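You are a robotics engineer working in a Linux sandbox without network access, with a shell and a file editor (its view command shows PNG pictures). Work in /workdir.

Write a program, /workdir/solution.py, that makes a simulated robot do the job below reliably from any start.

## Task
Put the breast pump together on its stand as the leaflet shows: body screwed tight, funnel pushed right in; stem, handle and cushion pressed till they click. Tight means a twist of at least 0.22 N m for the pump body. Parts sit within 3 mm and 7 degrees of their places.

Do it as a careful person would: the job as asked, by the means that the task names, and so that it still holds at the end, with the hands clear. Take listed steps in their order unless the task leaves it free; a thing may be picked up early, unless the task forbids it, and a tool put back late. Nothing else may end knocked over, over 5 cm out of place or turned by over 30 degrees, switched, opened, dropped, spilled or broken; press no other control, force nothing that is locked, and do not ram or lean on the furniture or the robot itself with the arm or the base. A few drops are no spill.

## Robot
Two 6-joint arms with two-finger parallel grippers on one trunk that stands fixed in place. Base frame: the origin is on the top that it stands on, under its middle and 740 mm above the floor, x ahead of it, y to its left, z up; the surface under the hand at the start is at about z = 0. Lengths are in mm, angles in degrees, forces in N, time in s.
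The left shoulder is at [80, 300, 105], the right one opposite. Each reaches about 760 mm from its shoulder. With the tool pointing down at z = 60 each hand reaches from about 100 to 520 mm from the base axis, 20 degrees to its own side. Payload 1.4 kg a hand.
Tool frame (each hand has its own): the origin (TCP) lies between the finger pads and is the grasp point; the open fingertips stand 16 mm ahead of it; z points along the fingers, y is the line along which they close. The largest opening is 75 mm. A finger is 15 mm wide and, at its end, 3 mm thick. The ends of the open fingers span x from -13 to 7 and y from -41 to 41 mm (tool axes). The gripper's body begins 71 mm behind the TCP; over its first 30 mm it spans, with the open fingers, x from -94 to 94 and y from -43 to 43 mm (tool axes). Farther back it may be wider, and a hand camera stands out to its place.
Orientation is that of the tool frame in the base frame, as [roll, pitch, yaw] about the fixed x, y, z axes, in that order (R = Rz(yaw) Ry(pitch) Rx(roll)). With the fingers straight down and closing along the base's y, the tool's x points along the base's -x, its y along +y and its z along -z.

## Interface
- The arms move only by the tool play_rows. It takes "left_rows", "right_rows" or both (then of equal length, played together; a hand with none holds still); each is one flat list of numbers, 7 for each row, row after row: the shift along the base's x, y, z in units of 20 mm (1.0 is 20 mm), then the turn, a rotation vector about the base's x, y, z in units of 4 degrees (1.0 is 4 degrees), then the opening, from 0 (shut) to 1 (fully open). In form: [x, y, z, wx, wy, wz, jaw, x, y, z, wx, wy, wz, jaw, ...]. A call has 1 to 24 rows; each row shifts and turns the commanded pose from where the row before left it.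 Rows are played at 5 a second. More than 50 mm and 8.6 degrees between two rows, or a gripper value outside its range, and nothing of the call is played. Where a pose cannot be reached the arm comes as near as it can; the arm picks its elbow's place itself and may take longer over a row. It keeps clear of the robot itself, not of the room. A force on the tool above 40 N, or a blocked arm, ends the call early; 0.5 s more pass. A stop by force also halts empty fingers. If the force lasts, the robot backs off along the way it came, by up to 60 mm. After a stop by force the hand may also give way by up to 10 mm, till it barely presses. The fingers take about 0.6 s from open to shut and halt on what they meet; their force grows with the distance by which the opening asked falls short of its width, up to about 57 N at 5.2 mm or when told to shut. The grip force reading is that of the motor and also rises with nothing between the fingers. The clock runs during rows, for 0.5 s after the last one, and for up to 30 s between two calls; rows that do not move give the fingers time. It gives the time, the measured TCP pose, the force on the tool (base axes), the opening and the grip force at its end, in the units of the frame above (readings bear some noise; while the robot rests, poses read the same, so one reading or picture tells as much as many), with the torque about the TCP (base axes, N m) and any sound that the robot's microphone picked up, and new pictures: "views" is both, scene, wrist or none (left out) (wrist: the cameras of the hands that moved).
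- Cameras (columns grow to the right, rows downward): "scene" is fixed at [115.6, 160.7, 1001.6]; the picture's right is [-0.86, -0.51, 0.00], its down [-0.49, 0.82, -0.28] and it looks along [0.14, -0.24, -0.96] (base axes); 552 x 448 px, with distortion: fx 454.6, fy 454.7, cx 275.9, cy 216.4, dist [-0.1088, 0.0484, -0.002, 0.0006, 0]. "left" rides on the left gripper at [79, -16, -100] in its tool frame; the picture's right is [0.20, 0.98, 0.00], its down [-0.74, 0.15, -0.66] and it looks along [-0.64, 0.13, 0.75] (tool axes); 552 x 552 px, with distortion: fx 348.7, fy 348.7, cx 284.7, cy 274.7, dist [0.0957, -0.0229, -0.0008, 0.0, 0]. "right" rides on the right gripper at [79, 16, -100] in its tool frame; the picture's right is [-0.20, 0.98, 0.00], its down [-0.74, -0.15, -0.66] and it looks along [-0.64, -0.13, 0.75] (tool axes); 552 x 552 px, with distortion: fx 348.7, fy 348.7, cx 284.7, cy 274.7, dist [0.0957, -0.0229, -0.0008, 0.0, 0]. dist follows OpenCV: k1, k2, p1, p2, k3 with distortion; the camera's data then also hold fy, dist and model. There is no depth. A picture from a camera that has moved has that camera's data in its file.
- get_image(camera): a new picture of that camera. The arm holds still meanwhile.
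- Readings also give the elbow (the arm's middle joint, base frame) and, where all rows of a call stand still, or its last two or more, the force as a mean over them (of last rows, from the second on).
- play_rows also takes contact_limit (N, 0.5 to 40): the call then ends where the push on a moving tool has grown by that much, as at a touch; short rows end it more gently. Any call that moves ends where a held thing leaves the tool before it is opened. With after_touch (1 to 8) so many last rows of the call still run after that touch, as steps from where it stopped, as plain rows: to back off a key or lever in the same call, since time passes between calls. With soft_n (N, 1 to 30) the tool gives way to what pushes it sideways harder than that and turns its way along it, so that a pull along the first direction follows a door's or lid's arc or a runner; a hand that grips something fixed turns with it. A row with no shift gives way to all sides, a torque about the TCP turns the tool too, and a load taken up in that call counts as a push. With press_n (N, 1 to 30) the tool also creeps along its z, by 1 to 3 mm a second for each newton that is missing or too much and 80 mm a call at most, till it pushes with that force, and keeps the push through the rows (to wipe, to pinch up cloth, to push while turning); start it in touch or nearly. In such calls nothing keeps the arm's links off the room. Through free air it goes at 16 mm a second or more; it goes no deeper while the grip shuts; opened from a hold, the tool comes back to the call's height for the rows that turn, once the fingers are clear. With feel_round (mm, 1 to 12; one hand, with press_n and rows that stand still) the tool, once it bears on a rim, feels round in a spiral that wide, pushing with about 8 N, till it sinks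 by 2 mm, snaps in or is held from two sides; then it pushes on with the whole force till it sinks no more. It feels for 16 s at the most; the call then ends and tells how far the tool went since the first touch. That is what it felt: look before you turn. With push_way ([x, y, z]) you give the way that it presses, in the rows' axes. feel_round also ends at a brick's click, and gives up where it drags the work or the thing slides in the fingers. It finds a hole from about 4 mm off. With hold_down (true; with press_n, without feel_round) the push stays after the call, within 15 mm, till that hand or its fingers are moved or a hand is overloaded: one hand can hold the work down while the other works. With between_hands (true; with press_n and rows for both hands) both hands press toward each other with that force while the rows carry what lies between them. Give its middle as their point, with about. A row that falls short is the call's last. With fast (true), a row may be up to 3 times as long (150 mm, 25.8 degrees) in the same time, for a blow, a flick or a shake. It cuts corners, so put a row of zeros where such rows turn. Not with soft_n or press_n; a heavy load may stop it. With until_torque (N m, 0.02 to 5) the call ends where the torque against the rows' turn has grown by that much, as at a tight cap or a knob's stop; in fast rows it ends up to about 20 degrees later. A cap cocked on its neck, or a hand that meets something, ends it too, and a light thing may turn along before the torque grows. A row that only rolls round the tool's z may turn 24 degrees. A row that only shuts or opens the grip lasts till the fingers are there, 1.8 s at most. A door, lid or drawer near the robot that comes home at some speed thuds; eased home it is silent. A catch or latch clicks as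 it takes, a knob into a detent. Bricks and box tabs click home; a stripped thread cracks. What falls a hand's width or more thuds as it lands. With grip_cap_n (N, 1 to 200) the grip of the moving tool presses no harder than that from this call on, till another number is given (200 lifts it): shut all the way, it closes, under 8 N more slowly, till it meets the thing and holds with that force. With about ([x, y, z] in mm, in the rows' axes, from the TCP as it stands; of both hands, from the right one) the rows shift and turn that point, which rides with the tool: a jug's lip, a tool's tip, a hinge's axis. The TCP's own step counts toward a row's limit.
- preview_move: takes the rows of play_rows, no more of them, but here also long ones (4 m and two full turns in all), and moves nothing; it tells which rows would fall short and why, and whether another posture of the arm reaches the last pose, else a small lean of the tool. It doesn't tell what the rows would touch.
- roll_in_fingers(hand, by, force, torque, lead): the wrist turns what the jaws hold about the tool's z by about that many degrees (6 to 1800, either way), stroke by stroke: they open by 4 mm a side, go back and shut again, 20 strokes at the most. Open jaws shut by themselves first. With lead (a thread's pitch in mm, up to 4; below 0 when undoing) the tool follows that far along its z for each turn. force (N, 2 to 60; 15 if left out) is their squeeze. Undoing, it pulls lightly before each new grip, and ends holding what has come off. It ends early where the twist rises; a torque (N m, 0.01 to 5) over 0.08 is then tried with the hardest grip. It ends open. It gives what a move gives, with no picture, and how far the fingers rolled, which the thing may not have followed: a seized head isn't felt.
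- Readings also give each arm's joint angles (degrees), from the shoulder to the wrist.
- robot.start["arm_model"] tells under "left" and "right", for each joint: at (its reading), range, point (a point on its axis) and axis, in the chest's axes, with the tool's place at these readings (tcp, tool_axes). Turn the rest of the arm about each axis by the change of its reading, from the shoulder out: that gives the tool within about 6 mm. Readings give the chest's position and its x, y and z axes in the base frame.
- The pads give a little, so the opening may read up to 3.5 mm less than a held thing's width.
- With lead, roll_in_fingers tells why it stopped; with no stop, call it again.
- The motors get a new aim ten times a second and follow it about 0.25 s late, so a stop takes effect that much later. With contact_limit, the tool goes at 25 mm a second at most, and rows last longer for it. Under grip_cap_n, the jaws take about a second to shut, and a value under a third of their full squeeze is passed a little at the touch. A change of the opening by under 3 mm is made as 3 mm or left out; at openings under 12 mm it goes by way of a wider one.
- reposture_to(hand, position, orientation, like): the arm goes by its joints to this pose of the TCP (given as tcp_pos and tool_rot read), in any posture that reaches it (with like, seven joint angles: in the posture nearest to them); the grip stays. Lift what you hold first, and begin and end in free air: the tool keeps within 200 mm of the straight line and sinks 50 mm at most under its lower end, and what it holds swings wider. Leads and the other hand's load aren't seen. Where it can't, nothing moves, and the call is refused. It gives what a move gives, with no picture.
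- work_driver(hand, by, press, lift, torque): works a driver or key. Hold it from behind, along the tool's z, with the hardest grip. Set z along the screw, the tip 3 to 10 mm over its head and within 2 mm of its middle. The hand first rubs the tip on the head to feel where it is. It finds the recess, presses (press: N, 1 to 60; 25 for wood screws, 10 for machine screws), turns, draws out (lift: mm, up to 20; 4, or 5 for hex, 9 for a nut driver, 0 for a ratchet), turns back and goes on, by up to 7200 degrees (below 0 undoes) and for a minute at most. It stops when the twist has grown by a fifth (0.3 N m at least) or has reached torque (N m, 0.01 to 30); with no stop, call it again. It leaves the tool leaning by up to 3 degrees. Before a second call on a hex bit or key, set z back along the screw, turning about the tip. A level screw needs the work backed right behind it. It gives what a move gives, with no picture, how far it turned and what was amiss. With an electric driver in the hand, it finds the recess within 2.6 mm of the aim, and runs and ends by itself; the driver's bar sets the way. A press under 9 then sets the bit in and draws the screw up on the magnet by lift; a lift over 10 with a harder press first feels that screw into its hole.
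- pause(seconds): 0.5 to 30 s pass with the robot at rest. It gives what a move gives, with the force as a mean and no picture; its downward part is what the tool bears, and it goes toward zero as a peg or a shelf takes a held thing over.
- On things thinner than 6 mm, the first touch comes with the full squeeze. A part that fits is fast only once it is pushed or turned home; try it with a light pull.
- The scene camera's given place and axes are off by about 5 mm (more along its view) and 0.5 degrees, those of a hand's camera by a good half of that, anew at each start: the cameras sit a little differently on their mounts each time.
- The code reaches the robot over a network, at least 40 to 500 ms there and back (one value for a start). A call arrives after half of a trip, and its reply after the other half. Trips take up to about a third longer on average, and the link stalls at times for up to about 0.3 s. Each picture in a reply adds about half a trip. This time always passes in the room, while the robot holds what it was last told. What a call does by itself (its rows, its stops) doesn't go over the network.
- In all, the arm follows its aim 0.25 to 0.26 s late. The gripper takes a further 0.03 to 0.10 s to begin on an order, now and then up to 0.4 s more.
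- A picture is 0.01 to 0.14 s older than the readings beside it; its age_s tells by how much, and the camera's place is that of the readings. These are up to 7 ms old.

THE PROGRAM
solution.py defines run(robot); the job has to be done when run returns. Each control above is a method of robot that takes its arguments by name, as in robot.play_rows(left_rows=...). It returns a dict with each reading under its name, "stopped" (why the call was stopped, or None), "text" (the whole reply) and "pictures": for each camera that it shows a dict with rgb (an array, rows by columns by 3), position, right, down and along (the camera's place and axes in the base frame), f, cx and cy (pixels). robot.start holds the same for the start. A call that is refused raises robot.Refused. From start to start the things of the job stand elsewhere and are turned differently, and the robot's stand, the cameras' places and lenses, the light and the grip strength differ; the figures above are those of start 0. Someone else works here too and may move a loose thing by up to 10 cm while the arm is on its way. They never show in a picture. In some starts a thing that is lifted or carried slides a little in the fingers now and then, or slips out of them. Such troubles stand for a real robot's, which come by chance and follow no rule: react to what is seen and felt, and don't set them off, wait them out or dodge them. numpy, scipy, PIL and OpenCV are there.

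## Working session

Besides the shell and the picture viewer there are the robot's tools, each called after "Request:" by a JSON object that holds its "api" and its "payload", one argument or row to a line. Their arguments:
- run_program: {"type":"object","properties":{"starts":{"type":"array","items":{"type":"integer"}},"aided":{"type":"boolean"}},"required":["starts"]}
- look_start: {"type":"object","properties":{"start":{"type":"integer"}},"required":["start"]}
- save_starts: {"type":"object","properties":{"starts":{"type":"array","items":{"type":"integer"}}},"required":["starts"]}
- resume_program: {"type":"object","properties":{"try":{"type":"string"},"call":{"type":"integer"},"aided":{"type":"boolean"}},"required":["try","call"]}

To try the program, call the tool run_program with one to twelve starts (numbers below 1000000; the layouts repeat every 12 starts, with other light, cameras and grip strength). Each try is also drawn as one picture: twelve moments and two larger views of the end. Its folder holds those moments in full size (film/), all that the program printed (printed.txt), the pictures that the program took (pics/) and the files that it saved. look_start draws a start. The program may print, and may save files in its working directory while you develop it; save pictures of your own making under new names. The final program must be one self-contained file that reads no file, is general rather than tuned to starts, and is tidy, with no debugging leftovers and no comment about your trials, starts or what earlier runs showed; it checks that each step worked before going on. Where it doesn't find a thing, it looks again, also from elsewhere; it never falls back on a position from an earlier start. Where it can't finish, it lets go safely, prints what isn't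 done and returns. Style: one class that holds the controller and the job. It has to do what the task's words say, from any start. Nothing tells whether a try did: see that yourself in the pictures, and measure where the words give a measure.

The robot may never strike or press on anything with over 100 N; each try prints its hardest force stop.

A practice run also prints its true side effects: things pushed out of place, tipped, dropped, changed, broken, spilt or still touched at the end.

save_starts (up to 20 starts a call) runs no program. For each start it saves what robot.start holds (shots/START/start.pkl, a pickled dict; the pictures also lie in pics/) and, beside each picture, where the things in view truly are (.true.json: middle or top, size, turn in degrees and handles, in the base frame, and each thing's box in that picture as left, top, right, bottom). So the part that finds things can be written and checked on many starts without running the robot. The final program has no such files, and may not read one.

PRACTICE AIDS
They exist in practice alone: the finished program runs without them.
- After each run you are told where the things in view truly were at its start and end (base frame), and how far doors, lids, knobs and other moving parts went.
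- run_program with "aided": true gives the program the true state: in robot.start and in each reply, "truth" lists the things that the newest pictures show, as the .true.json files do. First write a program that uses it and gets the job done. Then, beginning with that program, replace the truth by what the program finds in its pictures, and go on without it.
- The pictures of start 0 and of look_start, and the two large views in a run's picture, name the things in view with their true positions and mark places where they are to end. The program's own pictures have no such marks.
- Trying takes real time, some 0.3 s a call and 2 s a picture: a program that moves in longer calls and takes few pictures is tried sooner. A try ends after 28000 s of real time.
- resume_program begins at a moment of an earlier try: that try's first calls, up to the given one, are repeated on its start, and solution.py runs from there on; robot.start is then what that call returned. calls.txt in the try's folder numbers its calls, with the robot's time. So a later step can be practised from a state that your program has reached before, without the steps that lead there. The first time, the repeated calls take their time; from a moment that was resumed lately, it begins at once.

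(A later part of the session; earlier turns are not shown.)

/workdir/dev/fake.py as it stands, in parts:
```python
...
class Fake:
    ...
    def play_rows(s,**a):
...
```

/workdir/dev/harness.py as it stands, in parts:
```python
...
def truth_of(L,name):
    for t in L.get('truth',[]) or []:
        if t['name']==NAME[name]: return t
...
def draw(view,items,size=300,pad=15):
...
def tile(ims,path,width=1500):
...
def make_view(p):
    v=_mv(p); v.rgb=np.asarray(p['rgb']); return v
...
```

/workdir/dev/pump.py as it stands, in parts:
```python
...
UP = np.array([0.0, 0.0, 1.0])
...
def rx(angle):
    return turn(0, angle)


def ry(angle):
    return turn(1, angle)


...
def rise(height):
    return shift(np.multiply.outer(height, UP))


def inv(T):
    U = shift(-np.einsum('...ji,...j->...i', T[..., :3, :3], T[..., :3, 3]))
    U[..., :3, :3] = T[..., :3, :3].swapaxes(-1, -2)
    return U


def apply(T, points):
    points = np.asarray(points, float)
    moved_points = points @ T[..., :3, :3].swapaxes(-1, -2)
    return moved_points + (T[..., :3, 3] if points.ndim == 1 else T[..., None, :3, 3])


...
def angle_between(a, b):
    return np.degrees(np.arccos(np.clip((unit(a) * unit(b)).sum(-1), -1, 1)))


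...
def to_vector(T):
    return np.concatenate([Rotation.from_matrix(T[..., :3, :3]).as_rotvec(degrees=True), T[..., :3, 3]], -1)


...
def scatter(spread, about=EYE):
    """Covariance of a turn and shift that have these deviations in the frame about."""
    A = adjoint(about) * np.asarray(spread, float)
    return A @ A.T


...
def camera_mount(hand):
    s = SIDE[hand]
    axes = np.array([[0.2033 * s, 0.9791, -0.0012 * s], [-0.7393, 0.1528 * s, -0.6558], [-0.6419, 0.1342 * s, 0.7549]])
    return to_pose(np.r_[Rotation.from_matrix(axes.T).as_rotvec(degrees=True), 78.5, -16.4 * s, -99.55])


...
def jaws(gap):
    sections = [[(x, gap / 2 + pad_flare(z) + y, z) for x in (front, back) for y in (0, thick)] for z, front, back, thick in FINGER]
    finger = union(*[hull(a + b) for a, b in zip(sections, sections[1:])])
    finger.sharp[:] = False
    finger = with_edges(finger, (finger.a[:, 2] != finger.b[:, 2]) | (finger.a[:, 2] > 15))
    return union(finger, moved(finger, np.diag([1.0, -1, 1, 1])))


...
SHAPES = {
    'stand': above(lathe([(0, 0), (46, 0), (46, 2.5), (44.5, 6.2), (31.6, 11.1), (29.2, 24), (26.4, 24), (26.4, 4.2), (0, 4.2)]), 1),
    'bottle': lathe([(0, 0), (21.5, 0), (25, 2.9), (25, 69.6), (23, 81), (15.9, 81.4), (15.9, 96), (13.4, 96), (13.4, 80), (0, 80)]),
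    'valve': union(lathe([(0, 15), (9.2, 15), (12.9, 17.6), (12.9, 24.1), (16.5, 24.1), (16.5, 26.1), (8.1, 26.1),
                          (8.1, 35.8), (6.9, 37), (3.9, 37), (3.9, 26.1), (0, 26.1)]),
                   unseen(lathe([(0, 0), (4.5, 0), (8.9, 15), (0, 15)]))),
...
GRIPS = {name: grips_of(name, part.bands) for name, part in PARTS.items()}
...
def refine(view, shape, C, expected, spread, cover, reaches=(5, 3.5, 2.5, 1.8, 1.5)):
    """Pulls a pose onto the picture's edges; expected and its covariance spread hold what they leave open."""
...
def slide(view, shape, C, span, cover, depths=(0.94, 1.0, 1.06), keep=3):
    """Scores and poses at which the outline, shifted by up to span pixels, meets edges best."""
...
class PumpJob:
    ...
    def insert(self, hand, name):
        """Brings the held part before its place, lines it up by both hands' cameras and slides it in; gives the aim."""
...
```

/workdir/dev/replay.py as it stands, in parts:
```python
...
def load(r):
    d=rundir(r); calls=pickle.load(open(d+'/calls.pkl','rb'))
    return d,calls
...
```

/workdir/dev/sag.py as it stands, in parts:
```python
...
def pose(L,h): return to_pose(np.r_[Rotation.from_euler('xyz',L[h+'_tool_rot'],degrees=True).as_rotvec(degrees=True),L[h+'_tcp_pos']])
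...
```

```bash
cd /workdir; cat dev/harness.py dev/job.py dev/fake.py dev/lg.sh dev/calls.py dev/strokes.py dev/tr.py dev/fits.py dev/crop2.py
```

```text
import sys, pickle, time, os, traceback
sys.path.insert(0,'/workdir/dev')
import pump
from pump import *
np.set_printoptions(precision=1,suppress=True,linewidth=200)
NAME={'stand':'pump stand','bottle':'milk collecting bottle','body':'pump body','valve':'duckbill valve','diaphragm':'pump diaphragm','stem':'pull stem','funnel':'pump funnel','cushion':'funnel cushion','handle':'pump handle','grey tray':'grey drying tray','blue tray':'blue drying tray','leaflet':'breast pump leaflet'}
MID={'stand':(0,0,12),'bottle':(0,0,48),'body':(-10.8,0,47),'valve':(0,0,18.5),'diaphragm':(0,0,15),'stem':(0,0,16.5),'funnel':(0,0,35),'cushion':(0,0,14.5),'handle':(22.5,0,-30),'grey tray':(0,0,15.5),'blue tray':(0,0,53),'leaflet':(0,0,132.5)}
def truth_of(L,name):
    for t in L.get('truth',[]) or []:
        if t['name']==NAME[name]: return t
def truepose(t,name):
    c=np.array(t['centre'],float); c[2]=t['foot_top_z'][0]+t['size'][2]/2
    return shift(c)@rz(t['yaw'])@shift(-np.array(MID[name]))
def draw(view,items,size=300,pad=15):
    ls=[outline(view,s,C,cv,step=1.5) for s,C,cv in items]
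    px=np.concatenate([l.pixels for l in ls])
    if not len(px): return np.zeros((50,50,3),np.uint8)
    lo=np.maximum(px.min(0)-pad,0).astype(int); hi=(px.max(0)+pad).astype(int)
    crop=view.rgb[lo[1]:hi[1],lo[0]:hi[0]]; z=size/max(crop.shape[:2])
    im=cv2.resize(crop,None,fx=z,fy=z,interpolation=cv2.INTER_CUBIC)
    for j,l in enumerate(ls):
        for p in ((l.pixels-lo+.5)*z-.5).round().astype(int):
            if 0<=p[1]<im.shape[0] and 0<=p[0]<im.shape[1]: im[p[1],p[0]]=[(255,0,0),(0,0,255),(0,200,0)][j%3]
    return np.ascontiguousarray(im[::-1,::-1]) if view.rgb.shape[0]==552 else im
def tile(ims,path,width=1500):
    rows=[[]]; w=0
    for im in ims:
        if w+im.shape[1]>width and rows[-1]: rows.append([]); w=0
        rows[-1].append(im); w+=im.shape[1]
    W=max(sum(i.shape[1] for i in r) for r in rows); out=np.zeros((sum(max(i.shape[0] for i in r) for r in rows),W,3),np.uint8); y=0
    for r in rows:
        x=0
        for i in r: out[y:y+i.shape[0],x:x+i.shape[1]]=i; x+=i.shape[1]
        y+=max(i.shape[0] for i in r)
    cv2.imwrite(path,out[...,::-1])
_mv=pump.make_view
def make_view(p):
    v=_mv(p); v.rgb=np.asarray(p['rgb']); return v
pump.make_view=make_view
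class Dev(PumpJob):
    verbose=False
    def __init__(s,robot,ck=None):
        s.n=0; s.last=robot.start; s.out=open('log.txt','w',buffering=1); s.calls=[('start',{},s.strip(robot.start))]; s.truth={}
        s.note(robot.start); os.makedirs('fits',exist_ok=True)
        if ck: s.__dict__.update(pickle.load(open(ck,'rb'))); s.robot=robot
        else: super().__init__(robot)
    def strip(s,L): return {k:({c:{a:b for a,b in p.items() if a!='rgb'} for c,p in v.items()} if k=='pictures' else v) for k,v in L.items()}
    def note(s,L):
        for n in NAME:
            t=truth_of(L,n)
            if t: s.truth[n]=t
    def say(s,*a): print(f'[{s.n}]',*a,file=s.out)
    def ck(s,tag=''):
        pickle.dump({k:v for k,v in s.__dict__.items() if k not in('robot','out','last','calls')},open(f'ck{s.n}.pkl','wb')); s.say('CHECKPOINT',tag,'cpu',round(time.process_time()))
    def dump(s): pickle.dump(s.calls,open('calls.pkl','wb'))
    def call(s,control,**a):
        s.n+=1; L=s.last=super().call(control,**a); s.calls.append((control,a,s.strip(L))); s.note(L)
        extra=[l for l in L['text'].split('\n') if l.strip() and not l.startswith(('time','left_','right_','chest','left joints','right joints','stops so far'))] if control!='get_image' else []
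        if extra or L['stopped']: s.say('  !',control,L['stopped'],extra)
        return L
    def tr(s,name):
        t=truth_of(s.last,name)
        if not t: return ''
        T=s.where(name); return f"true {t['centre']} z{t['foot_top_z']} t{t['tilt']} y{t['yaw']:.0f} err {apply(T,MID[name])-t['centre']} t{angle_between(T[:3,2],UP):.1f} y{heading(T[:3,0]):.0f}"
    def brief(s,name):
        t=truth_of(s.last,name)
        return f"e{apply(s.where(name),MID[name])-t['centre']} t{t['tilt']}" if t else ''
    def fit(s,view,name,*a,**k):
        C=s.relative(name,view.camera)[0]; f=super().fit(view,name,*a,**k)
        if f is None: s.say('   ',view.camera[:5],name,'hidden'); return f
        m=SKINS[name].mean(0); d0,d1=norm(apply(C,m)),norm(apply(f.pose,m))
        s.say('   ',view.camera[:5],name,f'q{f.quality:.2f} s{f.shown:.2f} sur{f.surprise:.0f}',to_vector(inv(C)@f.pose),f'd{d0:.0f} r{d1-d0:.1f}',s.brief(name))
        im=draw(view,[(s.shape(name),f.pose,s.cover(view,name))]); cv2.putText(im,f'{s.n} {name[:5]} {f.quality:.2f}',(2,12),0,.45,(255,255,0)); cv2.imwrite(f'fits/{s.n:03d}_{name.replace(" ","")}.png',im[...,::-1])
        return f
    def take_in(s,view,name,fit):
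        super().take_in(view,name,fit); t=s.tr(name)
        if t and s.verbose: s.say('        ',t)
    def seed(s):
        for n,t in s.truth.items():
            loose=(.15,.15,5 if n in('body','handle','grey tray','blue tray','leaflet') else .5,4,4,.5)
            s.put(n,None,truepose(t,n),scatter(loose))
from harness import *
class Job(Dev):
    aided_survey=True
    def rec(s,h,T,F,holder=None,H=None):
        a=s.arms[h]; s.say(f'F{F}','F',a.force,[float(x) for x in a.torque],'off',(s.where(h)-T)[:3,3],to_vector(s.where(h)@inv(T))[:3],'gap',a.gap,*(['| H',s.arms[holder].force,(s.where(holder)-H)[:3,3]] if holder else []))
    def rec_in(s,h,name,goal): s.say('in',name,goal,np.array(s.offset(name)),'F',s.arms[h].force,'gap',s.arms[h].gap)
    def note_turn(s,goals,costs,goal): s.say('TURN',goals.round(),costs,round(goal))
    def note_place(s,name,*a): s.say('PLACE',name,a[0],np.array(a[1:]),s.tr(name))
    def note_trouble(s,t): s.say('TROUBLE',t,[(f.name,f.lineno) for f in traceback.extract_tb(t.__traceback__)][1:]); print('trouble:',t)
    def note_step(s,label): s.show(); s.done=getattr(s,'done',[])+[label]; s.ck(label)
    def show(s,*names):
        if 'truth' not in s.robot.start: return
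        s.call('get_image',camera='scene')
        s.say('   TRUE',*[f"{n} {t['centre']} t{t['tilt']} y{t['yaw']:.0f} |" for n in names or ['stand']+s.seated for t in [truth_of(s.last,n)] if t])
    def grasp(s,name,grip,height):
        s.say('GRASP',name,grip.hand,f'cost {grip.cost:.1f} lean {angle_between(grip.pose[:3,2],-UP):.0f}',getattr(grip,'angle',''))
        try: super().grasp(name,grip,height)
        finally: s.say('   gap',s.arms[grip.hand].gap)
    def survey(s):
        if not s.aided_survey: return super().survey()
        first='stand' not in s.nodes
        if first: s.seed()
        for h in SIDE: s.rest(h)
        s.call('get_image',camera='scene'); new=[]
        for n,t in s.truth.items():
            if n in s.seated or n in s.nodes and s.nodes[n].parent in SIDE: continue
            if truth_of(s.last,n) and (n not in s.nodes or not s.nodes[n].known or norm(apply(s.where(n),MID[n])-t['centre'])>6):
                if t['tilt']>30: s.say('LYING',n,t); raise KeyboardInterrupt('lying '+n)
                s.put(n,None,truepose(t,n),scatter((2,2,5,4,4,.5)))
        s.look('scene',*[n for n in s.things() if n!='leaflet'])
        for n in s.things():
            for tr in('grey tray','blue tray'):
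                if n in PARTS and s.nodes[n].parent is None and (np.abs(s.relative(n,tr)[0][:2,3])<(100,110)).all(): s.attach(n,tr)
def go(robot,ck=None,f=None,cls=Job):
    s=cls(robot,ck)
    try: f(s) if f else s.run()
    except (Exception,KeyboardInterrupt) as e: s.say(traceback.format_exc()); print('EXC',repr(e))
    s.dump()
import sys,json,os; sys.path.insert(0,'/workdir/dev')
from job import *
class Fake:
    class Refused(Exception): pass
    def __init__(s,n):
        s.start=pickle.load(open(f'/workdir/shots/{n}/start.pkl','rb')); s.L={k:v for k,v in s.start.items()}; s.rows=0
        th={}
        for c in('left','right','scene'):
            for t in json.load(open(f'/workdir/shots/{n}/pics/000_{c}.true.json'))['things']: th[t['name']]=t
        s.start['truth']=s.L['truth']=list(th.values()); s.L.update(text='',stopped=None)
        s.T={h:shift(s.start[h+'_tcp_pos']) for h in SIDE}
        for h in SIDE: s.T[h][:3,:3]=Rotation.from_euler('xyz',s.start[h+'_tool_rot'],degrees=True).as_matrix()
    def get_image(s,camera): return s.L
    def play_rows(s,**a):
        for h in SIDE:
            if h+'_rows' in a:
                for r in np.reshape(a[h+'_rows'],(-1,7)):
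                    assert norm(r[:3])<2.5 and norm(r[3:6])<2.15
                    s.T[h][:3,3]+=20*r[:3]; s.T[h][:3,:3]=Rotation.from_rotvec(4*r[3:6],degrees=True).as_matrix()@s.T[h][:3,:3]; s.rows+=1
                s.L[h+'_finger_gap']=max(r[6]*75,s.job.width.get(h,0))
                s.L[h+'_tcp_pos']=s.T[h][:3,3].copy(); s.L[h+'_tool_rot']=Rotation.from_matrix(s.T[h][:3,:3]).as_euler('xyz',degrees=True)
        return dict(s.L)
class Kin(Job):
    width={}; total=0
    def say(s,*a):
        if a[0] in('GRASP','TURN','TROUBLE') or 'Traceback' in str(a[0]): print(*a,file=s.out)
    def ck(s,*a): pass
    def calibrate_mount(s,*a): pass
    def look(s,c,*names): s.n+=1; s.pics=getattr(s,'pics',0)+1; return [True]*len(names)
    def grasp(s,name,grip,h): s.width[grip.hand]=grip.width; super().grasp(name,grip,h)
    def set_opening(s,h,o,**k):
        if o>0: s.width[h]=0
        super().set_opening(h,o,**k)
    def bearing(s,h,T,way,f): return s.solve(h,T)
    def press(s,h,T,way,forces,holder=None): s.heard='snap'; s.n+=len(forces); return 24
    def tighten(s,h,T): s.total+=1; return s.total>1
    def check_place(s,h,name): s.nodes[name].local=PARTS[name].seat@rise(6*(name=='body'))@rz(heading((inv(PARTS[name].seat)@s.nodes[name].local)[:3,0]))
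    def survey(s):
        if 'stand' in s.nodes: raise KeyboardInterrupt
        super().survey()
if __name__=='__main__':
    os.makedirs('/tmp/fake',exist_ok=True); os.chdir('/tmp/fake')
    for n in sys.argv[1:]:
        r=Fake(n); s=r.job=Kin(r); s.out=open(f'/tmp/fake/{n}.txt','w',buffering=1); t=time.process_time()
        try: s.run()
        except (Exception,KeyboardInterrupt) as e: s.say(traceback.format_exc())
        print(n,'calls',s.n,'pics',s.pics,'rows',r.rows,'cpu',round(time.process_time()-t),getattr(s,'done',[])[-1:])
# usage: lg.sh run from to [grep -v pattern]
awk -v a=$2 -v b=$3 '{ if (match($0,/^\[[0-9]+\]/)) n=substr($0,2,RLENGTH-2)+0; if (n>=a && n<=b) print }' /workdir/runs/$1*/log.txt | grep -v -E "${4:-hidden}" | sed -E 's/ +/ /g; s/\[ /[/g; s/\.0\b//g' | cut -c1-${W:-200}
import sys,pickle,glob,numpy as np
np.set_printoptions(precision=1,suppress=True,linewidth=200)
C=pickle.load(open(glob.glob(f'/workdir/runs/{sys.argv[1]}*')[0]+'/calls.pkl','rb'))
off=int(sys.argv[4]) if len(sys.argv)>4 else 0
for n in range(int(sys.argv[2]),min(int(sys.argv[3])+1,len(C)+off)):
    c,a,L=C[n-off]
    if c=='get_image': print(n,'img',a['camera']); continue
    o=[n,L['time']]
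    for h in('left','right'):
        if h+'_rows' in a:
            r=np.reshape(a[h+'_rows'],(-1,7)); o+=[h[0],len(r),'d',r[:,:3].sum(0)*20,'open %.0f'%(r[-1,6]*75),'gap',L[h+'_finger_gap'],'ff',L[h+'_finger_force'],'F',L[h+'_ft_force']]
    print(*o,{k:v for k,v in a.items() if 'rows' not in k} or '',L['stopped'] or '',L.get('heard',''))
import sys,pickle,glob,re,numpy as np
sys.path.insert(0,'/workdir/dev')
from harness import *
run=glob.glob(f'/workdir/runs/{sys.argv[1]}*')[0]; C=pickle.load(open(run+'/calls.pkl','rb'))
lo,hi=int(sys.argv[2]),int(sys.argv[3]); off=int(sys.argv[4]) if len(sys.argv)>4 else 0
G=[(int(m[1]),m[2]) for m in re.finditer(r'^\[(\d+)\] GRASP body (.*)$',open(run+'/log.txt').read(),re.M)]
for n,txt in G:
    if not lo<=n<=hi: continue
    for c,a,L in C[n-off:]:
        if c=='get_image' and truth_of(L,'body'):
            o=[]
            for nm in('stand','bottle','body'):
                t=truth_of(L,nm)
                if t: o.append(f"{nm[:2]} {t['centre'] if nm=='stand' else t['foot_top_z'][0]} t{t['tilt']} y{t['yaw']}")
            b,d=truth_of(L,'bottle'),truth_of(L,'body')
            print(n,txt,'|',*o,'rel',round(wrap(d['yaw']-b['yaw'])) if b else ''); break
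import sys,pickle,glob
sys.path.insert(0,'/workdir/dev')
from harness import *
run=glob.glob(f'/workdir/runs/{sys.argv[1]}*')[0]; C=pickle.load(open(run+'/calls.pkl','rb'))
lo,hi,off=int(sys.argv[2]),int(sys.argv[3]),int(sys.argv[4]); last=None
for n in range(lo,min(hi+1,len(C)+off)):
    L=C[n-off][2]; o=[f"{nm[:3]} {[int(x) for x in t['centre']]} t{t['tilt']} y{t['yaw']:.0f}" for nm in sys.argv[5:] for t in [truth_of(L,nm)] if t]
    if C[n-off][0]=='get_image' and o!=last: print(n,*o); last=o
import sys,glob,cv2; sys.path.insert(0,'/workdir/dev')
from harness import tile
run=glob.glob(f'/workdir/runs/{sys.argv[1]}*')[0]; lo,hi=int(sys.argv[2]),int(sys.argv[3]); names=sys.argv[4:]
fs=[f for f in sorted(glob.glob(run+'/fits/*.png')) if lo<=int(f.split('/')[-1].split('_')[0])<=hi and (not names or any(n in f.split('/')[-1] for n in names))]
tile([cv2.imread(f)[...,::-1] for f in fs[:24]],'/workdir/pics/m.png',1500); print(len(fs))
import sys,cv2,glob; sys.path.insert(0,'/workdir/dev')
from harness import tile
# usage: run  file:x0,y0,x1,y1 ...   (coordinates in the picture turned upright)
run=glob.glob(f'/workdir/runs/{sys.argv[1]}*')[0]; ims=[]
for a in sys.argv[2:]:
    f,*b=a.split(':'); im=cv2.imread(glob.glob(f'{run}/pics/{f}*.png')[0])[...,::-1]
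    if im.shape[0]==552: im=im[::-1,::-1]
    if b: x0,y0,x1,y1=map(int,b[0].split(',')); im=im[y0:y1,x0:x1]
    z=375/max(im.shape[:2]); ims.append(cv2.resize(im,None,fx=z,fy=z,interpolation=cv2.INTER_CUBIC))
tile(ims,'/workdir/pics/m.png')
```

View /workdir/start0/pics/000_scene.png

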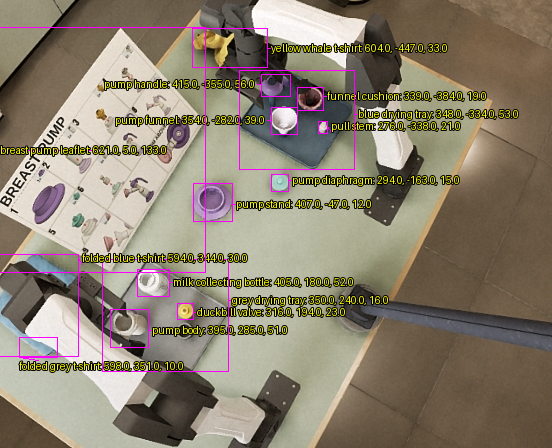

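```bash
cd /workdir; grep -n "TROUBLE\|CHECKPOINT\|GRASP valve\|LYING" runs/031_start17/log.txt | cut -c1-200; W=190 sh dev/lg.sh 031_start17 36 60
```

```text
55:[72] CHECKPOINT bottle in place cpu 7
57:[76] GRASP valve right cost 0.9 lean 21 
61:[86] TROUBLE the fingers missed the valve [('mount', 1434), ('pick', 1119), ('grasp', 17), ('grasp', 1107)]
62:[91] LYING valve {'name': 'duckbill valve', 'centre': [280.0, 169.0, 15.0], 'size': [33.0, 33.0, 37.0], 'yaw': -50.0, 'tilt': 59, 'foot_top_z': [-11.0, 41.0]}
95:    if t['tilt']>30: s.say('LYING',n,t); raise KeyboardInterrupt('lying '+n)
[36] right stand q0.71 s0.79 sur1 [0.1 0.1 -0.2 0.3 0. 0.3] d218 r-0.2 e[-0.6 -1. 0.5] t0
[36] right bottle q0.64 s0.49 sur5 [-0. -0.7 0.3 -2.1 0.1 -0.1] d211 r2.7 e[-0.2 -0.3 0.1] t1
[36] in bottle 11 [0.7 11.6 0.1] F [0.1 -0.6 0.5] gap 47.9
[37] in bottle 0 [1. 3. 0.] F [0. -0.2 1.4] gap 47.9
[44] left stand q0.64 s0.72 sur6 [-0.2 -0.4 0.1 -2.2 -1.2 0.4] d175 r-2 e[0.6 -2. 0.5] t0
[44] left bottle q0.67 s0.94 sur0 [0. -0. -0.5 0. 0.2 -0.1] d133 r0.2 e[-0.5 -0.3 0.5] t1
[45] right stand q0.76 s0.82 sur1 [0. 0.1 -0.1 0.8 -0.3 0.4] d219 r-0.7 e[-0.2 -1. 0.5] t0
[45] right bottle q0.60 s0.75 sur2 [-0.8 0.1 -0.8 -0.9 -0.2 -0. ] d212 r0.8 e[-0.4 -0.3 0.6] t1
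[51] left stand q0.70 s0.74 sur2 [-0.2 -0.3 -0. -0.5 -0.3 0.9] d169 r-1 e[0.1 -1.2 0.5] t0
[51] left bottle q0.68 s0.94 sur0 [-0. 0. -0.5 -0. 0.2 -0.1] d133 r0.3 e[0.1 -0.2 0.5] t0
[52] right stand q0.70 s0.78 sur1 [0.1 0.1 -0.1 0.4 -0.4 0.3] d219 r-0.7 e[0.2 -1.2 0.5] t0
[52] right bottle q0.55 s0.50 sur2 [0.2 -0.5 -0.2 -1.1 -0.1 -0.1] d211 r1.6 e[0.2 -0.3 0.5] t0
[52] in bottle 11 [1.3 15. 0.1] F [1. -1.4 3.7] gap 47.9
[59] left stand q0.68 s0.72 sur4 [-0.1 -0.3 0.1 -0.8 0.1 1.1] d175 r-1.3 e[0.3 -1.2 0.5] t0
[59] left bottle q0.67 s0.94 sur0 [0.1 0. -0.4 0. 0.4 -0.1] d133 r0.3 e[1. 0.1 0.2] t0
[60] right stand q0.77 s0.82 sur1 [0.1 0.1 -0.1 0.5 -0.9 0.3] d219 r-1.2 e[0.8 -1. 0.5] t0
[60] right bottle q0.61 s0.75 sur2 [-0.3 0.1 -0.6 -0.9 -0.4 -0.5] d212 r0.8 e[1. 0. 0.2] t0
```

```bash
cd /workdir; W=190 sh dev/lg.sh 031_start17 72 90; python dev/calls.py 031_start17 76 86; ls runs/031_start17/pics | tail -8; python dev/fits.py 031_start17 72 90 valve
```

```text
[72] TRUE stand [389, -48, 12] t0 y-73 | bottle [389, -48, 53] t0 y-129 |
[72] CHECKPOINT bottle in place cpu 7
[76] right valve q0.73 s1.00 sur3 [0.2 -0.4 -0.6 1.7 0.4 4.1] d200 r-2.2 e[0.2 0.1 -0.5] t0
[76] GRASP valve right cost 0.9 lean 21 
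[78] right valve q0.69 s1.00 sur9 [-0. -0.7 -0.6 -2.5 0.2 1.8] d168 r-2.6 e[0.4 0.6 -0.4] t0
[81] right valve q0.71 s1.00 sur3 [0.9 0.4 0.2 -0.5 -0.8 0.4] d149 r-1 e[0.3 -0.6 -0.4] t0
[86] gap 1.4
[86] TROUBLE the fingers missed the valve [('mount', 1434), ('pick', 1119), ('grasp', 17), ('grasp', 1107)]
76 img right
77 98.8 r 4 d [  7.6  17.4 -23.5] open 42 gap 42.0 ff 0.1 F [1.8, 2.5, 0.7]   
78 img right
79 100.2 r 2 d [-1.4 -0.4  1.8] open 42 gap 42.0 ff 0.0 F [2.6, 3.9, 0.9]   
80 101.8 r 4 d [  0.1   0.3 -32. ] open 42 gap 42.0 ff 0.2 F [-3.1, -6.6, -1.8]   
81 img right
82 103.3 r 2 d [ 1.5  0.8 -3.2] open 42 gap 42.0 ff 0.1 F [-1.6, -3.1, -0.8]   
83 104.4 r 2 d [-1.1 -0.1 -1.1] open 42 gap 42.0 ff 0.1 F [1.8, 3.1, 0.5]   
84 105.4 r 2 d [-1.2 -0.6 -0.5] open 42 gap 42.0 ff 0.0 F [1.5, 3.3, -0.2]   
85 106.5 r 2 d [-0.3  0.6  1.9] open 42 gap 42.0 ff 0.1 F [-3.4, -6.2, -2.3]   
86 110.2 r 4 d [0. 0. 0.] open 0 gap 1.4 ff 8.5 F [0.6, 2.3, 2.5] {'grip_cap_n': 10}  
091_right.json
091_right.png
094_right.json
094_right.png
097_right.json
097_right.png
110_scene.json
110_scene.png
3
```

View /workdir/pics/m.png

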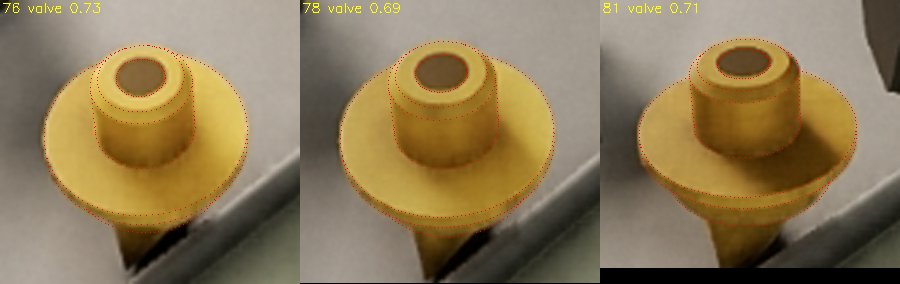

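```bash
cd /workdir; python - <<'E'
import sys,pickle; sys.path.insert(0,'dev')
from harness import *
C=pickle.load(open('runs/031_start17/calls.pkl','rb'))
for n in range(78,92):
    c,a,L=C[n]; t=truth_of(L,'valve')
    print(n,c,L.get('right_tcp_pos'),L.get('right_tool_rot'),L.get('right_finger_gap'),t and (t['centre'],t['tilt'],t['yaw'],t['foot_top_z']))
print(C[86][2]['text'])
E
ls runs/031_start17/film; grep -n "valve" runs/031_start*/log.txt | grep -E "GRASP|TROUBLE" | cut -c1-140; grep -h -A8 "GRASP valve" runs/031_start*/log.txt | grep " gap"
```

```text
78 get_image None None None ([291.0, 150.0, 23.0], 0, 12.0, [4.0, 41.0])
79 play_rows [292.6, 145.2, 84.6] [-177.4, 20.5, -119.7] 42.0 ([291.0, 150.0, 23.0], 0, 12.0, [4.0, 41.0])
80 play_rows [291.5, 144.7, 53.0] [-177.4, 20.5, -119.7] 42.0 ([291.0, 150.0, 23.0], 0, 12.0, [4.0, 41.0])
81 get_image None None None ([291.0, 150.0, 23.0], 0, 12.0, [4.0, 41.0])
82 play_rows [294.1, 145.6, 50.9] [-177.9, 20.6, -120.0] 42.0 ([291.0, 150.0, 23.0], 0, 12.0, [4.0, 41.0])
83 play_rows [294.2, 146.1, 50.3] [-177.7, 20.6, -119.5] 42.0 ([291.0, 150.0, 23.0], 0, 12.0, [4.0, 41.0])
84 play_rows [293.3, 144.9, 47.9] [-177.8, 20.3, -119.5] 42.0 ([291.0, 150.0, 23.0], 0, 12.0, [4.0, 41.0])
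85 play_rows [292.7, 145.9, 49.6] [-177.8, 20.5, -119.8] 42.0 ([291.0, 150.0, 23.0], 0, 12.0, [4.0, 41.0])
86 play_rows [295.2, 154.5, 55.1] [-178.7, 22.8, -120.0] 1.4 ([286.0, 149.0, 23.0], 67, 53.0, [-6.0, 51.0])
87 play_rows [295.2, 154.5, 55.0] [-178.7, 22.8, -120.0] 1.4 ([286.0, 148.0, 23.0], 66, 52.0, [-6.0, 51.0])
88 play_rows [292.5, 147.8, 51.6] [-177.9, 20.8, -119.8] 75.0 ([280.0, 169.0, 15.0], 59, -50.0, [-11.0, 41.0])
89 play_rows [272.0, -326.5, 227.8] [-178.0, 24.4, 171.5] 75.0 ([280.0, 169.0, 15.0], 59, -50.0, [-11.0, 41.0])
90 play_rows [226.5, -347.9, 226.5] [-177.8, 24.7, 163.4] 75.0 ([280.0, 169.0, 15.0], 59, -50.0, [-11.0, 41.0])
91 get_image None None None ([280.0, 169.0, 15.0], 59, -50.0, [-11.0, 41.0])
time: 110.2
left_tcp_pos: [230.9, 348.0, 229.0]
left_tool_rot: [-178.5, 25.8, -161.6]
left_ft_force: [-0.5, -0.1, -0.1]
left_mean force: [0.34, 0.22, 0.42]
left_wrist_torque: [0.03, 0.02, 0.03]
left_finger_gap: 68.0
left_finger_force: 0.0
left_joint angles: [-16.8, -28.3, 0.0, 101.8, 80.7, 89.2, 1.4]
left_elbow: [-40.9, 270.1, 337.9]
right_tcp_pos: [295.2, 154.5, 55.1]
right_tool_rot: [-178.7, 22.8, -120.0]
right_ft_force: [0.6, 2.3, 2.5]
right_mean force: [0.03, 0.16, 0.83]
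right_wrist_torque: [0.02, -0.07, -0.03]
right_finger_gap: 1.4
right_finger_force: 8.5
right_joint angles: [63.2, 45.2, 0.0, 57.9, 54.2, 92.5, 3.0]
right_elbow: [153.0, -114.9, 290.9]
right joints allow a turn about the tool's z of: [110.0, -120.0]
chest position: [-0.0, 0.2, 105.1]
chest axes: [[1.0, 0.0, 0.0], [0.0, 1.0, 0.0], [0.0, 0.0, 1.0]]
00_0s.png
01_6s.png
02_13s.png
03_30s.png
04_41s.png
05_52s.png
06_64s.png
07_75s.png
08_87s.png
09_104s.png
10_119s.png
11_121s.png
runs/031_start12/log.txt:39:[45] GRASP valve left cost 1.3 lean 28 
runs/031_start13/log.txt:38:[43] GRASP valve left cost 0.9 lean 21 
runs/031_start14/log.txt:47:[59] GRASP valve left cost 0.9 lean 21 
runs/031_start15/log.txt:39:[44] GRASP valve right cost 0.7 lean 14 
runs/031_start16/log.txt:40:[45] GRASP valve left cost 0.8 lean 7 
runs/031_start17/log.txt:57:[76] GRASP valve right cost 0.9 lean 21 
runs/031_start17/log.txt:61:[86] TROUBLE the fingers missed the valve [('mount', 1434), ('pick', 1119), ('grasp', 17), ('grasp', 1107)]
runs/031_start19/log.txt:40:[43] GRASP valve left cost 0.8 lean 7 
runs/031_start20/log.txt:39:[40] GRASP valve left cost 0.7 lean 14 
runs/031_start21/log.txt:38:[41] GRASP valve left cost 0.8 lean 14 
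runs/031_start22/log.txt:40:[45] TROUBLE the valve is not where it was [('mount', 1434), ('pick', 1115)]
runs/031_start22/log.txt:55:[52] TROUBLE the valve is not where it was [('mount', 1434), ('pick', 1115)]
runs/031_start22/log.txt:70:[59] TROUBLE the valve is not where it was [('mount', 1434), ('pick', 1115)]
runs/031_start23/log.txt:61:[60] GRASP valve left cost 0.7 lean 14 
[53]    gap 12.2
[50]    gap 11.3
[68]    gap 11.5
[53]    gap 11.7
[51]    gap 11.0
[86]    gap 1.4
[51]    gap 11.3
[48]    gap 11.0
[48]    gap 11.2
[67]    gap 11.2
```

```bash
cd /workdir; cat > solution.py <<'E'
import sys; sys.path.insert(0,'/workdir/dev')
from job import *
def run(robot):
    for g in (42,34,28,22,16):
        L=robot.play_rows(right_rows=[0,0,0,0,0,0,g/75]*3,views='wrist')
        t=truth_of(L,'valve'); print(g,L['right_tcp_pos'],L['right_finger_gap'],t and (t['centre'],t['tilt'],t['yaw']))
E
```

```text
(no output)
```

Request:
{"api": "resume_program", "payload": {
  "try": "031_start17",
  "call": 85,
  "aided": true
}}

```text
start 17: the program ran to its end; ended at 113 s after 5 calls; force stops 0; side effects: pump valve is still touched; picture: runs/032_start17/film.png
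truly, at the start (base frame, mm): pump stand middle [390.0, -48.0, 12.0], turned -74.0 degrees; milk collecting bottle middle [405.0, 180.0, 52.0], turned -90.0 degrees; duckbill valve middle [291.0, 150.0, 23.0], turned 12.0 degrees; pump diaphragm middle [314.0, -174.0, 15.0], turned -55.0 degrees; pump funnel middle [357.0, -300.0, 39.0], turned -84.0 degrees; pump body middle [395.0, 285.0, 51.0], turned -90.0 degrees; pull stem middle [286.0, -364.0, 21.0], turned -84.0 degrees; pump handle middle [427.0, -365.0, 56.0], turned -84.0 degrees; funnel cushion middle [354.0, -403.0, 19.0], turned -84.0 degrees; blue drying tray middle [357.0, -352.0, 53.0], turned -84.0 degrees; grey drying tray middle [350.0, 240.0, 16.0], turned -90.0 degrees; folded blue t-shirt middle [594.0, 344.0, 30.0], turned 91.0 degrees; folded grey t-shirt middle [598.0, 351.0, 10.0], turned 89.0 degrees; yellow whale t-shirt middle [604.0, -447.0, 33.0], its own corners (two of the hem, then the upper outer ends) [[692.0, -412.0, 13.0], [610.0, -407.0, 2.0], [527.0, -379.0, 4.0], [639.0, -539.0, 1.0]], the middle of its top edge [523.0, -485.0, 6.0], 21% lying open; breast pump leaflet middle [607.0, -82.0, 133.0], turned -90.0 degrees
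truly, at the end (base frame, mm): pump stand middle [389.0, -48.0, 12.0], turned -73.0 degrees; milk collecting bottle middle [389.0, -48.0, 53.0], turned -129.0 degrees; duckbill valve middle [291.0, 154.0, 23.0], turned 17.0 degrees; pump diaphragm middle [314.0, -174.0, 15.0], turned -55.0 degrees; pump funnel middle [357.0, -300.0, 39.0], turned -84.0 degrees; pump body middle [395.0, 285.0, 51.0], turned -90.0 degrees; pull stem middle [286.0, -364.0, 21.0], turned -84.0 degrees; pump handle middle [427.0, -365.0, 56.0], turned -84.0 degrees; funnel cushion middle [354.0, -403.0, 19.0], turned -84.0 degrees; grey drying tray middle [350.0, 240.0, 16.0], turned -90.0 degrees; folded blue t-shirt middle [594.0, 344.0, 30.0], turned 91.0 degrees; folded grey t-shirt middle [598.0, 351.0, 10.0], turned 89.0 degrees; breast pump leaflet middle [607.0, -82.0, 133.0], turned -90.0 degrees
42 [292.7, 146.0, 50.0] 42.0 ([291.0, 150.0, 23.0], 0, 12.0)
34 [292.5, 145.9, 50.6] 34.0 ([291.0, 150.0, 23.0], 0, 12.0)
28 [292.4, 146.0, 50.6] 28.1 ([292.0, 146.0, 22.0], 17, 16.0)
22 [293.3, 145.7, 50.6] 22.4 ([291.0, 146.0, 22.0], 15, 16.0)
16 [293.1, 148.5, 51.9] 14.5 ([291.0, 154.0, 23.0], 8, 17.0)
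```

```bash
cd /workdir; ls runs/032_start17/pics; python dev/crop2.py 032 $(ls runs/032_start17/pics/*.png | xargs -n1 basename | sed 's/.png//' | sed 's/$/:150,230,450,500/' | tail -5)
```

```text
104_right.json
104_right.png
105_right.json
105_right.png
106_right.json
106_right.png
108_right.json
108_right.png
109_right.json
109_right.png
```

View /workdir/pics/m.png

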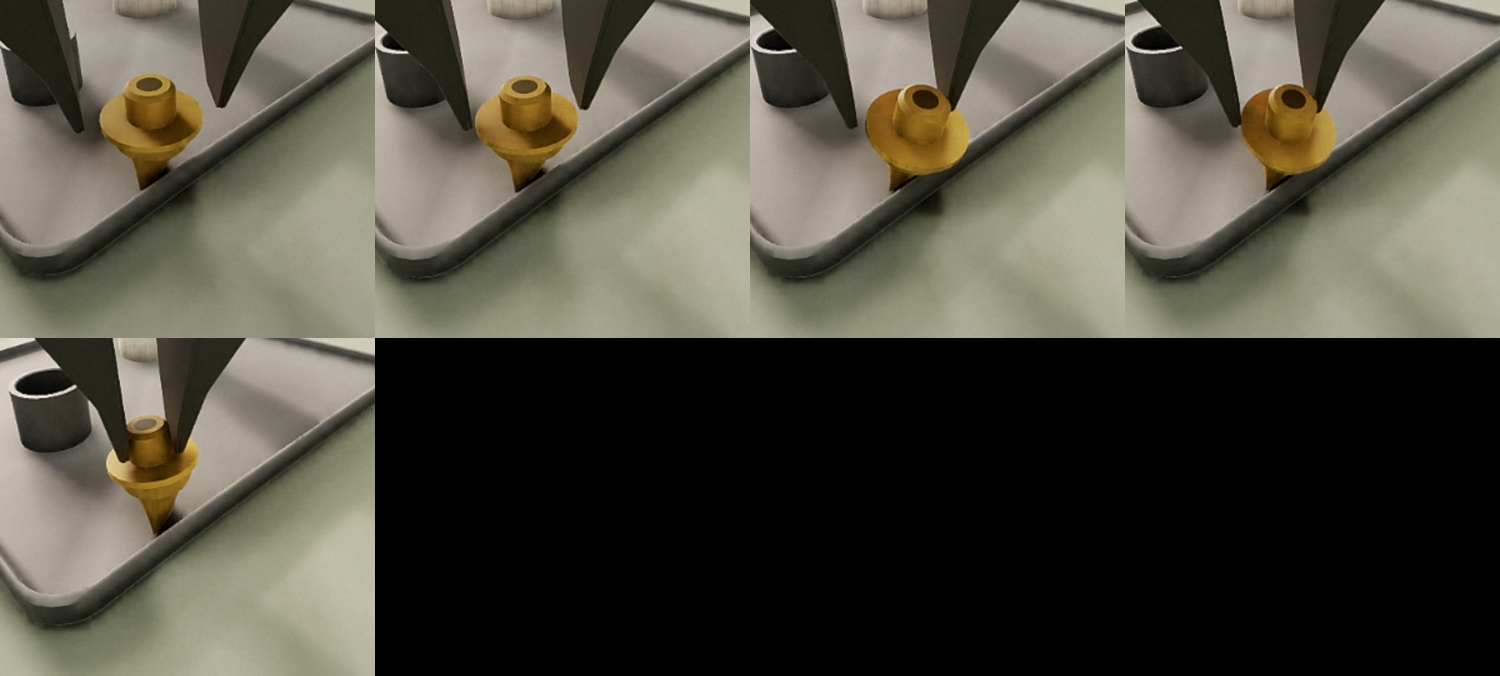

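```bash
cd /workdir; cat > dev/v1.py <<'E'
import sys,pickle,json; sys.path.insert(0,'/workdir/dev')
from harness import *
D=pickle.load(open('runs/031_start17/ck72.pkl','rb'))
M=D['nodes']['right camera'].local
print('mount',to_vector(inv(camera_mount('right'))@M))
def load(f):
    p=json.load(open(f+'.json')); p['rgb']=cv2.imread(f+'.png')[...,::-1]; return make_view(p)
bare=Record(balls=np.zeros((0,4)),solids=[]); ims=[]
V=inv(M)@inv(GRIPS['valve'].pose[7,0])
for f,g in zip(('104','105','106','108','109'),(42,34,28.1,22.4,14.5)):
    v=load(f'runs/032_start17/pics/{f}_right')
    fj=refine(v,jaws(g),inv(M),inv(M),scatter((.2,.2,.2,2,2,2)),bare,(6,4,3,2,1.5))
    print(g,'jaws',round(fj.quality,2),to_vector(M@fj.pose))
    best=None
    for l in (-20,0,20):
      for l2 in (-15,0,15):
        C0=V@rise(25)@ry(l)@rx(l2)@rise(-25)
        for sc,C in slide(v,SHAPES['valve'],C0,40,bare):
            fv=refine(v,SHAPES['valve'],C,C,scatter((15,15,1,10,10,10)),bare,(6,5,4,3,2,1.5,1.5))
            if best is None or fv.quality>best.quality: best=fv
    T=inv(best.pose)@inv(M)
    print('  valve',round(best.quality,2),'tips in valve frame',*[apply(T,(x,s*(g/2),15.5)) for s in(-1,1) for x in(6.4,-4.1)],'lean',angle_between(T[:3,2],-UP))
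    ims.append(draw(v,[(SHAPES['valve'],best.pose,bare),(jaws(g),inv(M),bare)],700))
tile(ims[:2],'pics/m.png')
E
python dev/v1.py
```

```text
mount [-0.  -0.  -0.   0.7 -0.6 -0.5]
42 jaws 0.73 [-0.   0.  -0.1  0.  -0.  -0.1]
  valve 0.73 tips in valve frame [ -5.3 -20.4  27.8] [  4.5 -20.5  31.6] [-4.7 21.6 27.1] [ 5.1 21.5 30.8] lean 21.059042282419387
34 jaws 0.75 [-0.   0.  -0.   0.   0.  -0.1]
  valve 0.72 tips in valve frame [ -4.7 -16.5  28.4] [  5.1 -16.4  32.2] [-4.8 17.5 27.6] [ 5.  17.6 31.4] lean 21.214543322089952
28.1 jaws 0.7 [ 0.   0.  -0.1 -0.4 -0.1  0.6]
  valve 0.62 tips in valve frame [ 0.4 -8.3 31.1] [10.8 -8.1 32.4] [ 0.4 19.2 25.4] [10.8 19.5 26.7] lean 13.630475755196844
22.4 jaws 0.71 [ 0.   0.  -0.   0.1  0.1 -0.2]
  valve 0.51 tips in valve frame [-5. -3. 40.] [ 5.5 -2.8 40. ] [-5.3 18.9 35.2] [ 5.2 19.1 35.2] lean 12.344110074464549
14.5 jaws 0.73 [ 0.   0.  -0.   0.2  0.1 -0.3]
  valve 0.5 tips in valve frame [-16.8  -5.6  35.1] [-7.3 -6.  39.5] [-16.8   8.8  36.3] [-7.3  8.4 40.7] lean 25.63549382851366
```

View /workdir/pics/m.png

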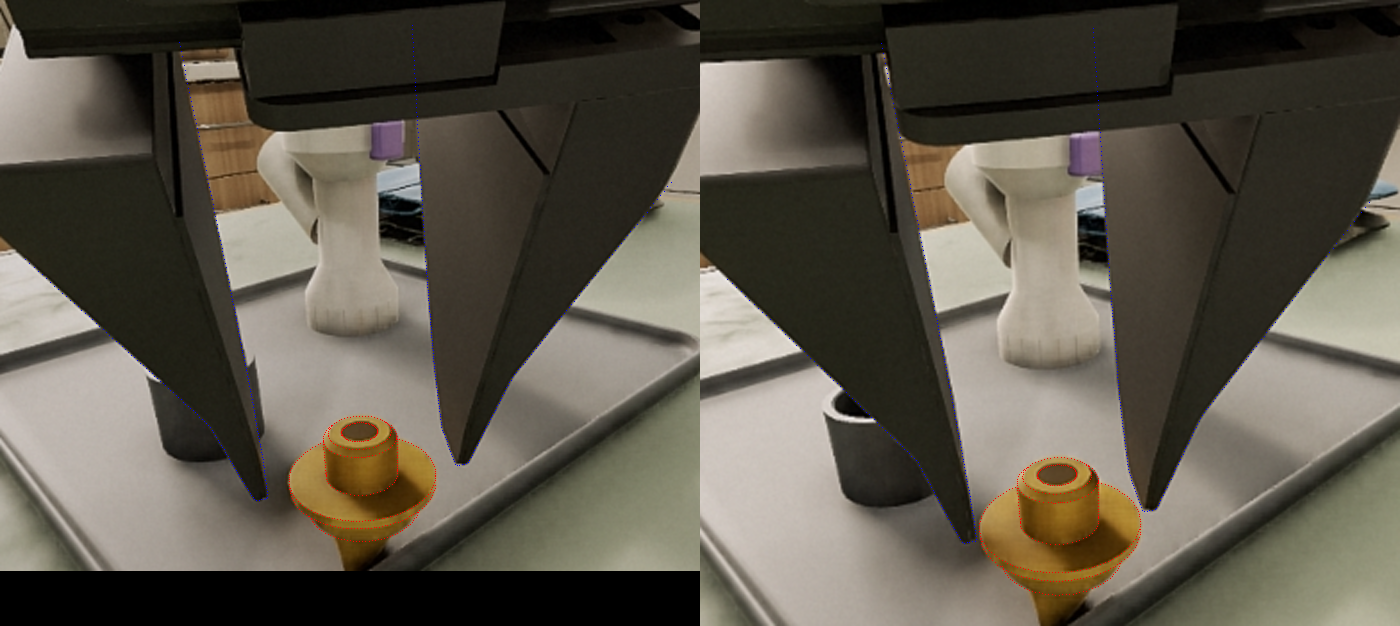

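```bash
cd /workdir; cat > solution.py <<'E'
import numpy as np
def run(robot):
    robot.play_rows(right_rows=[0,0,1,0,0,0,.56]*2)
    for d in ((0,0,-20),(0,0,-1.5),(0,0,1.5),(1.5,0,0),(0,-1.5,0),(0,0.7,0),(0,0,0.7),(0,0,20),(0,-20,0)):
        p0=np.array(robot.pause(seconds=3)['right_tcp_pos'])
        L=robot.play_rows(right_rows=[d[0]/20,d[1]/20,d[2]/20,0,0,0,.56]+[0,0,0,0,0,0,.56]); o=[]
        t0=L['time']
        for k in range(5):
            o.append(f"{L['time']-t0:.1f}s{np.round(L['right_tcp_pos']-p0,1).tolist()}".replace(' ',''))
            L=robot.pause(seconds=.5*(1+k))
        print(d,*o)
E
```

```text
(no output)
```

Request:
{"api": "resume_program", "payload": {
  "try": "031_start17",
  "call": 85,
  "aided": true
}}

```text
start 17: the program ran to its end; ended at 247 s after 64 calls; force stops 0; side effects: none; picture: runs/033_start17/film.png
truly, at the start (base frame, mm): pump stand middle [390.0, -48.0, 12.0], turned -74.0 degrees; milk collecting bottle middle [405.0, 180.0, 52.0], turned -90.0 degrees; duckbill valve middle [291.0, 150.0, 23.0], turned 12.0 degrees; pump diaphragm middle [314.0, -174.0, 15.0], turned -55.0 degrees; pump funnel middle [357.0, -300.0, 39.0], turned -84.0 degrees; pump body middle [395.0, 285.0, 51.0], turned -90.0 degrees; pull stem middle [286.0, -364.0, 21.0], turned -84.0 degrees; pump handle middle [427.0, -365.0, 56.0], turned -84.0 degrees; funnel cushion middle [354.0, -403.0, 19.0], turned -84.0 degrees; blue drying tray middle [357.0, -352.0, 53.0], turned -84.0 degrees; grey drying tray middle [350.0, 240.0, 16.0], turned -90.0 degrees; folded blue t-shirt middle [594.0, 344.0, 30.0], turned 91.0 degrees; folded grey t-shirt middle [598.0, 351.0, 10.0], turned 89.0 degrees;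 yellow whale t-shirt middle [604.0, -447.0, 33.0], its own corners (two of the hem, then the upper outer ends) [[692.0, -412.0, 13.0], [610.0, -407.0, 2.0], [527.0, -379.0, 4.0], [639.0, -539.0, 1.0]], the middle of its top edge [523.0, -485.0, 6.0], 21% lying open; breast pump leaflet middle [607.0, -82.0, 133.0], turned -90.0 degrees
truly, at the end (base frame, mm): pump stand middle [389.0, -48.0, 12.0], turned -73.0 degrees; milk collecting bottle middle [389.0, -48.0, 53.0], turned -129.0 degrees; duckbill valve middle [291.0, 150.0, 23.0], turned 12.0 degrees; pump diaphragm middle [314.0, -174.0, 15.0], turned -55.0 degrees; pump funnel middle [357.0, -300.0, 39.0], turned -84.0 degrees; pump body middle [395.0, 285.0, 51.0], turned -90.0 degrees; pull stem middle [286.0, -364.0, 21.0], turned -84.0 degrees; pump handle middle [427.0, -365.0, 56.0], turned -84.0 degrees; funnel cushion middle [354.0, -403.0, 19.0], turned -84.0 degrees; grey drying tray middle [350.0, 240.0, 16.0], turned -90.0 degrees; breast pump leaflet middle [607.0, -82.0, 133.0], turned -90.0 degrees; folded blue t-shirt middle [594.0, 344.0, 30.0], turned 91.0 degrees; folded grey t-shirt middle [598.0, 351.0, 10.0], turned 89.0 degrees
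(0, 0, -20) 0.0s[0.4,-0.4,-22.2] 1.1s[0.4,-0.4,-22.2] 2.7s[0.4,-0.4,-22.2] 4.9s[0.4,-0.5,-22.2] 7.6s[0.4,-0.5,-22.1]
(0, 0, -1.5) 0.0s[-0.9,0.4,-2.3] 1.2s[-0.7,0.3,-2.0] 2.8s[-0.7,0.4,-2.0] 5.0s[-0.7,0.4,-1.9] 7.6s[-0.7,0.5,-1.8]
(0, 0, 1.5) 0.0s[0.0,0.2,1.5] 1.4s[0.0,0.3,1.5] 3.0s[0.0,0.3,1.6] 5.2s[0.1,0.3,1.7] 7.8s[0.1,0.4,1.8]
(1.5, 0, 0) 0.0s[2.0,0.6,1.5] 1.2s[2.0,0.6,1.5] 2.8s[2.0,0.6,1.5] 5.0s[2.0,0.6,1.5] 7.6s[2.1,0.6,1.4]
(0, -1.5, 0) 0.0s[-0.6,-2.5,-2.2] 1.2s[-0.6,-2.5,-2.2] 2.8s[-0.6,-2.5,-2.1] 5.0s[-0.6,-2.6,-2.1] 7.7s[-0.6,-2.6,-2.0]
(0, 0.7, 0) 0.0s[0.0,0.0,0.0] 1.2s[0.0,0.0,0.1] 2.8s[0.0,0.0,0.1] 5.0s[0.0,0.0,0.2] 7.6s[0.0,0.0,0.2]
(0, 0, 0.7) 0.0s[0.6,0.7,1.3] 1.2s[0.6,0.7,1.3] 2.8s[0.6,0.7,1.3] 5.0s[0.6,0.7,1.3] 7.6s[0.6,0.7,1.3]
(0, 0, 20) 0.0s[-1.0,-0.7,20.2] 1.1s[-1.1,-0.9,19.7] 2.8s[-1.1,-0.9,19.7] 4.9s[-1.1,-0.9,19.7] 7.6s[-1.1,-0.9,19.7]
(0, -20, 0) 0.0s[0.9,-19.6,0.1] 1.2s[0.8,-19.6,-0.1] 2.8s[0.8,-19.6,-0.1] 5.0s[0.8,-19.7,-0.1] 7.7s[0.8,-19.7,0.0]
```

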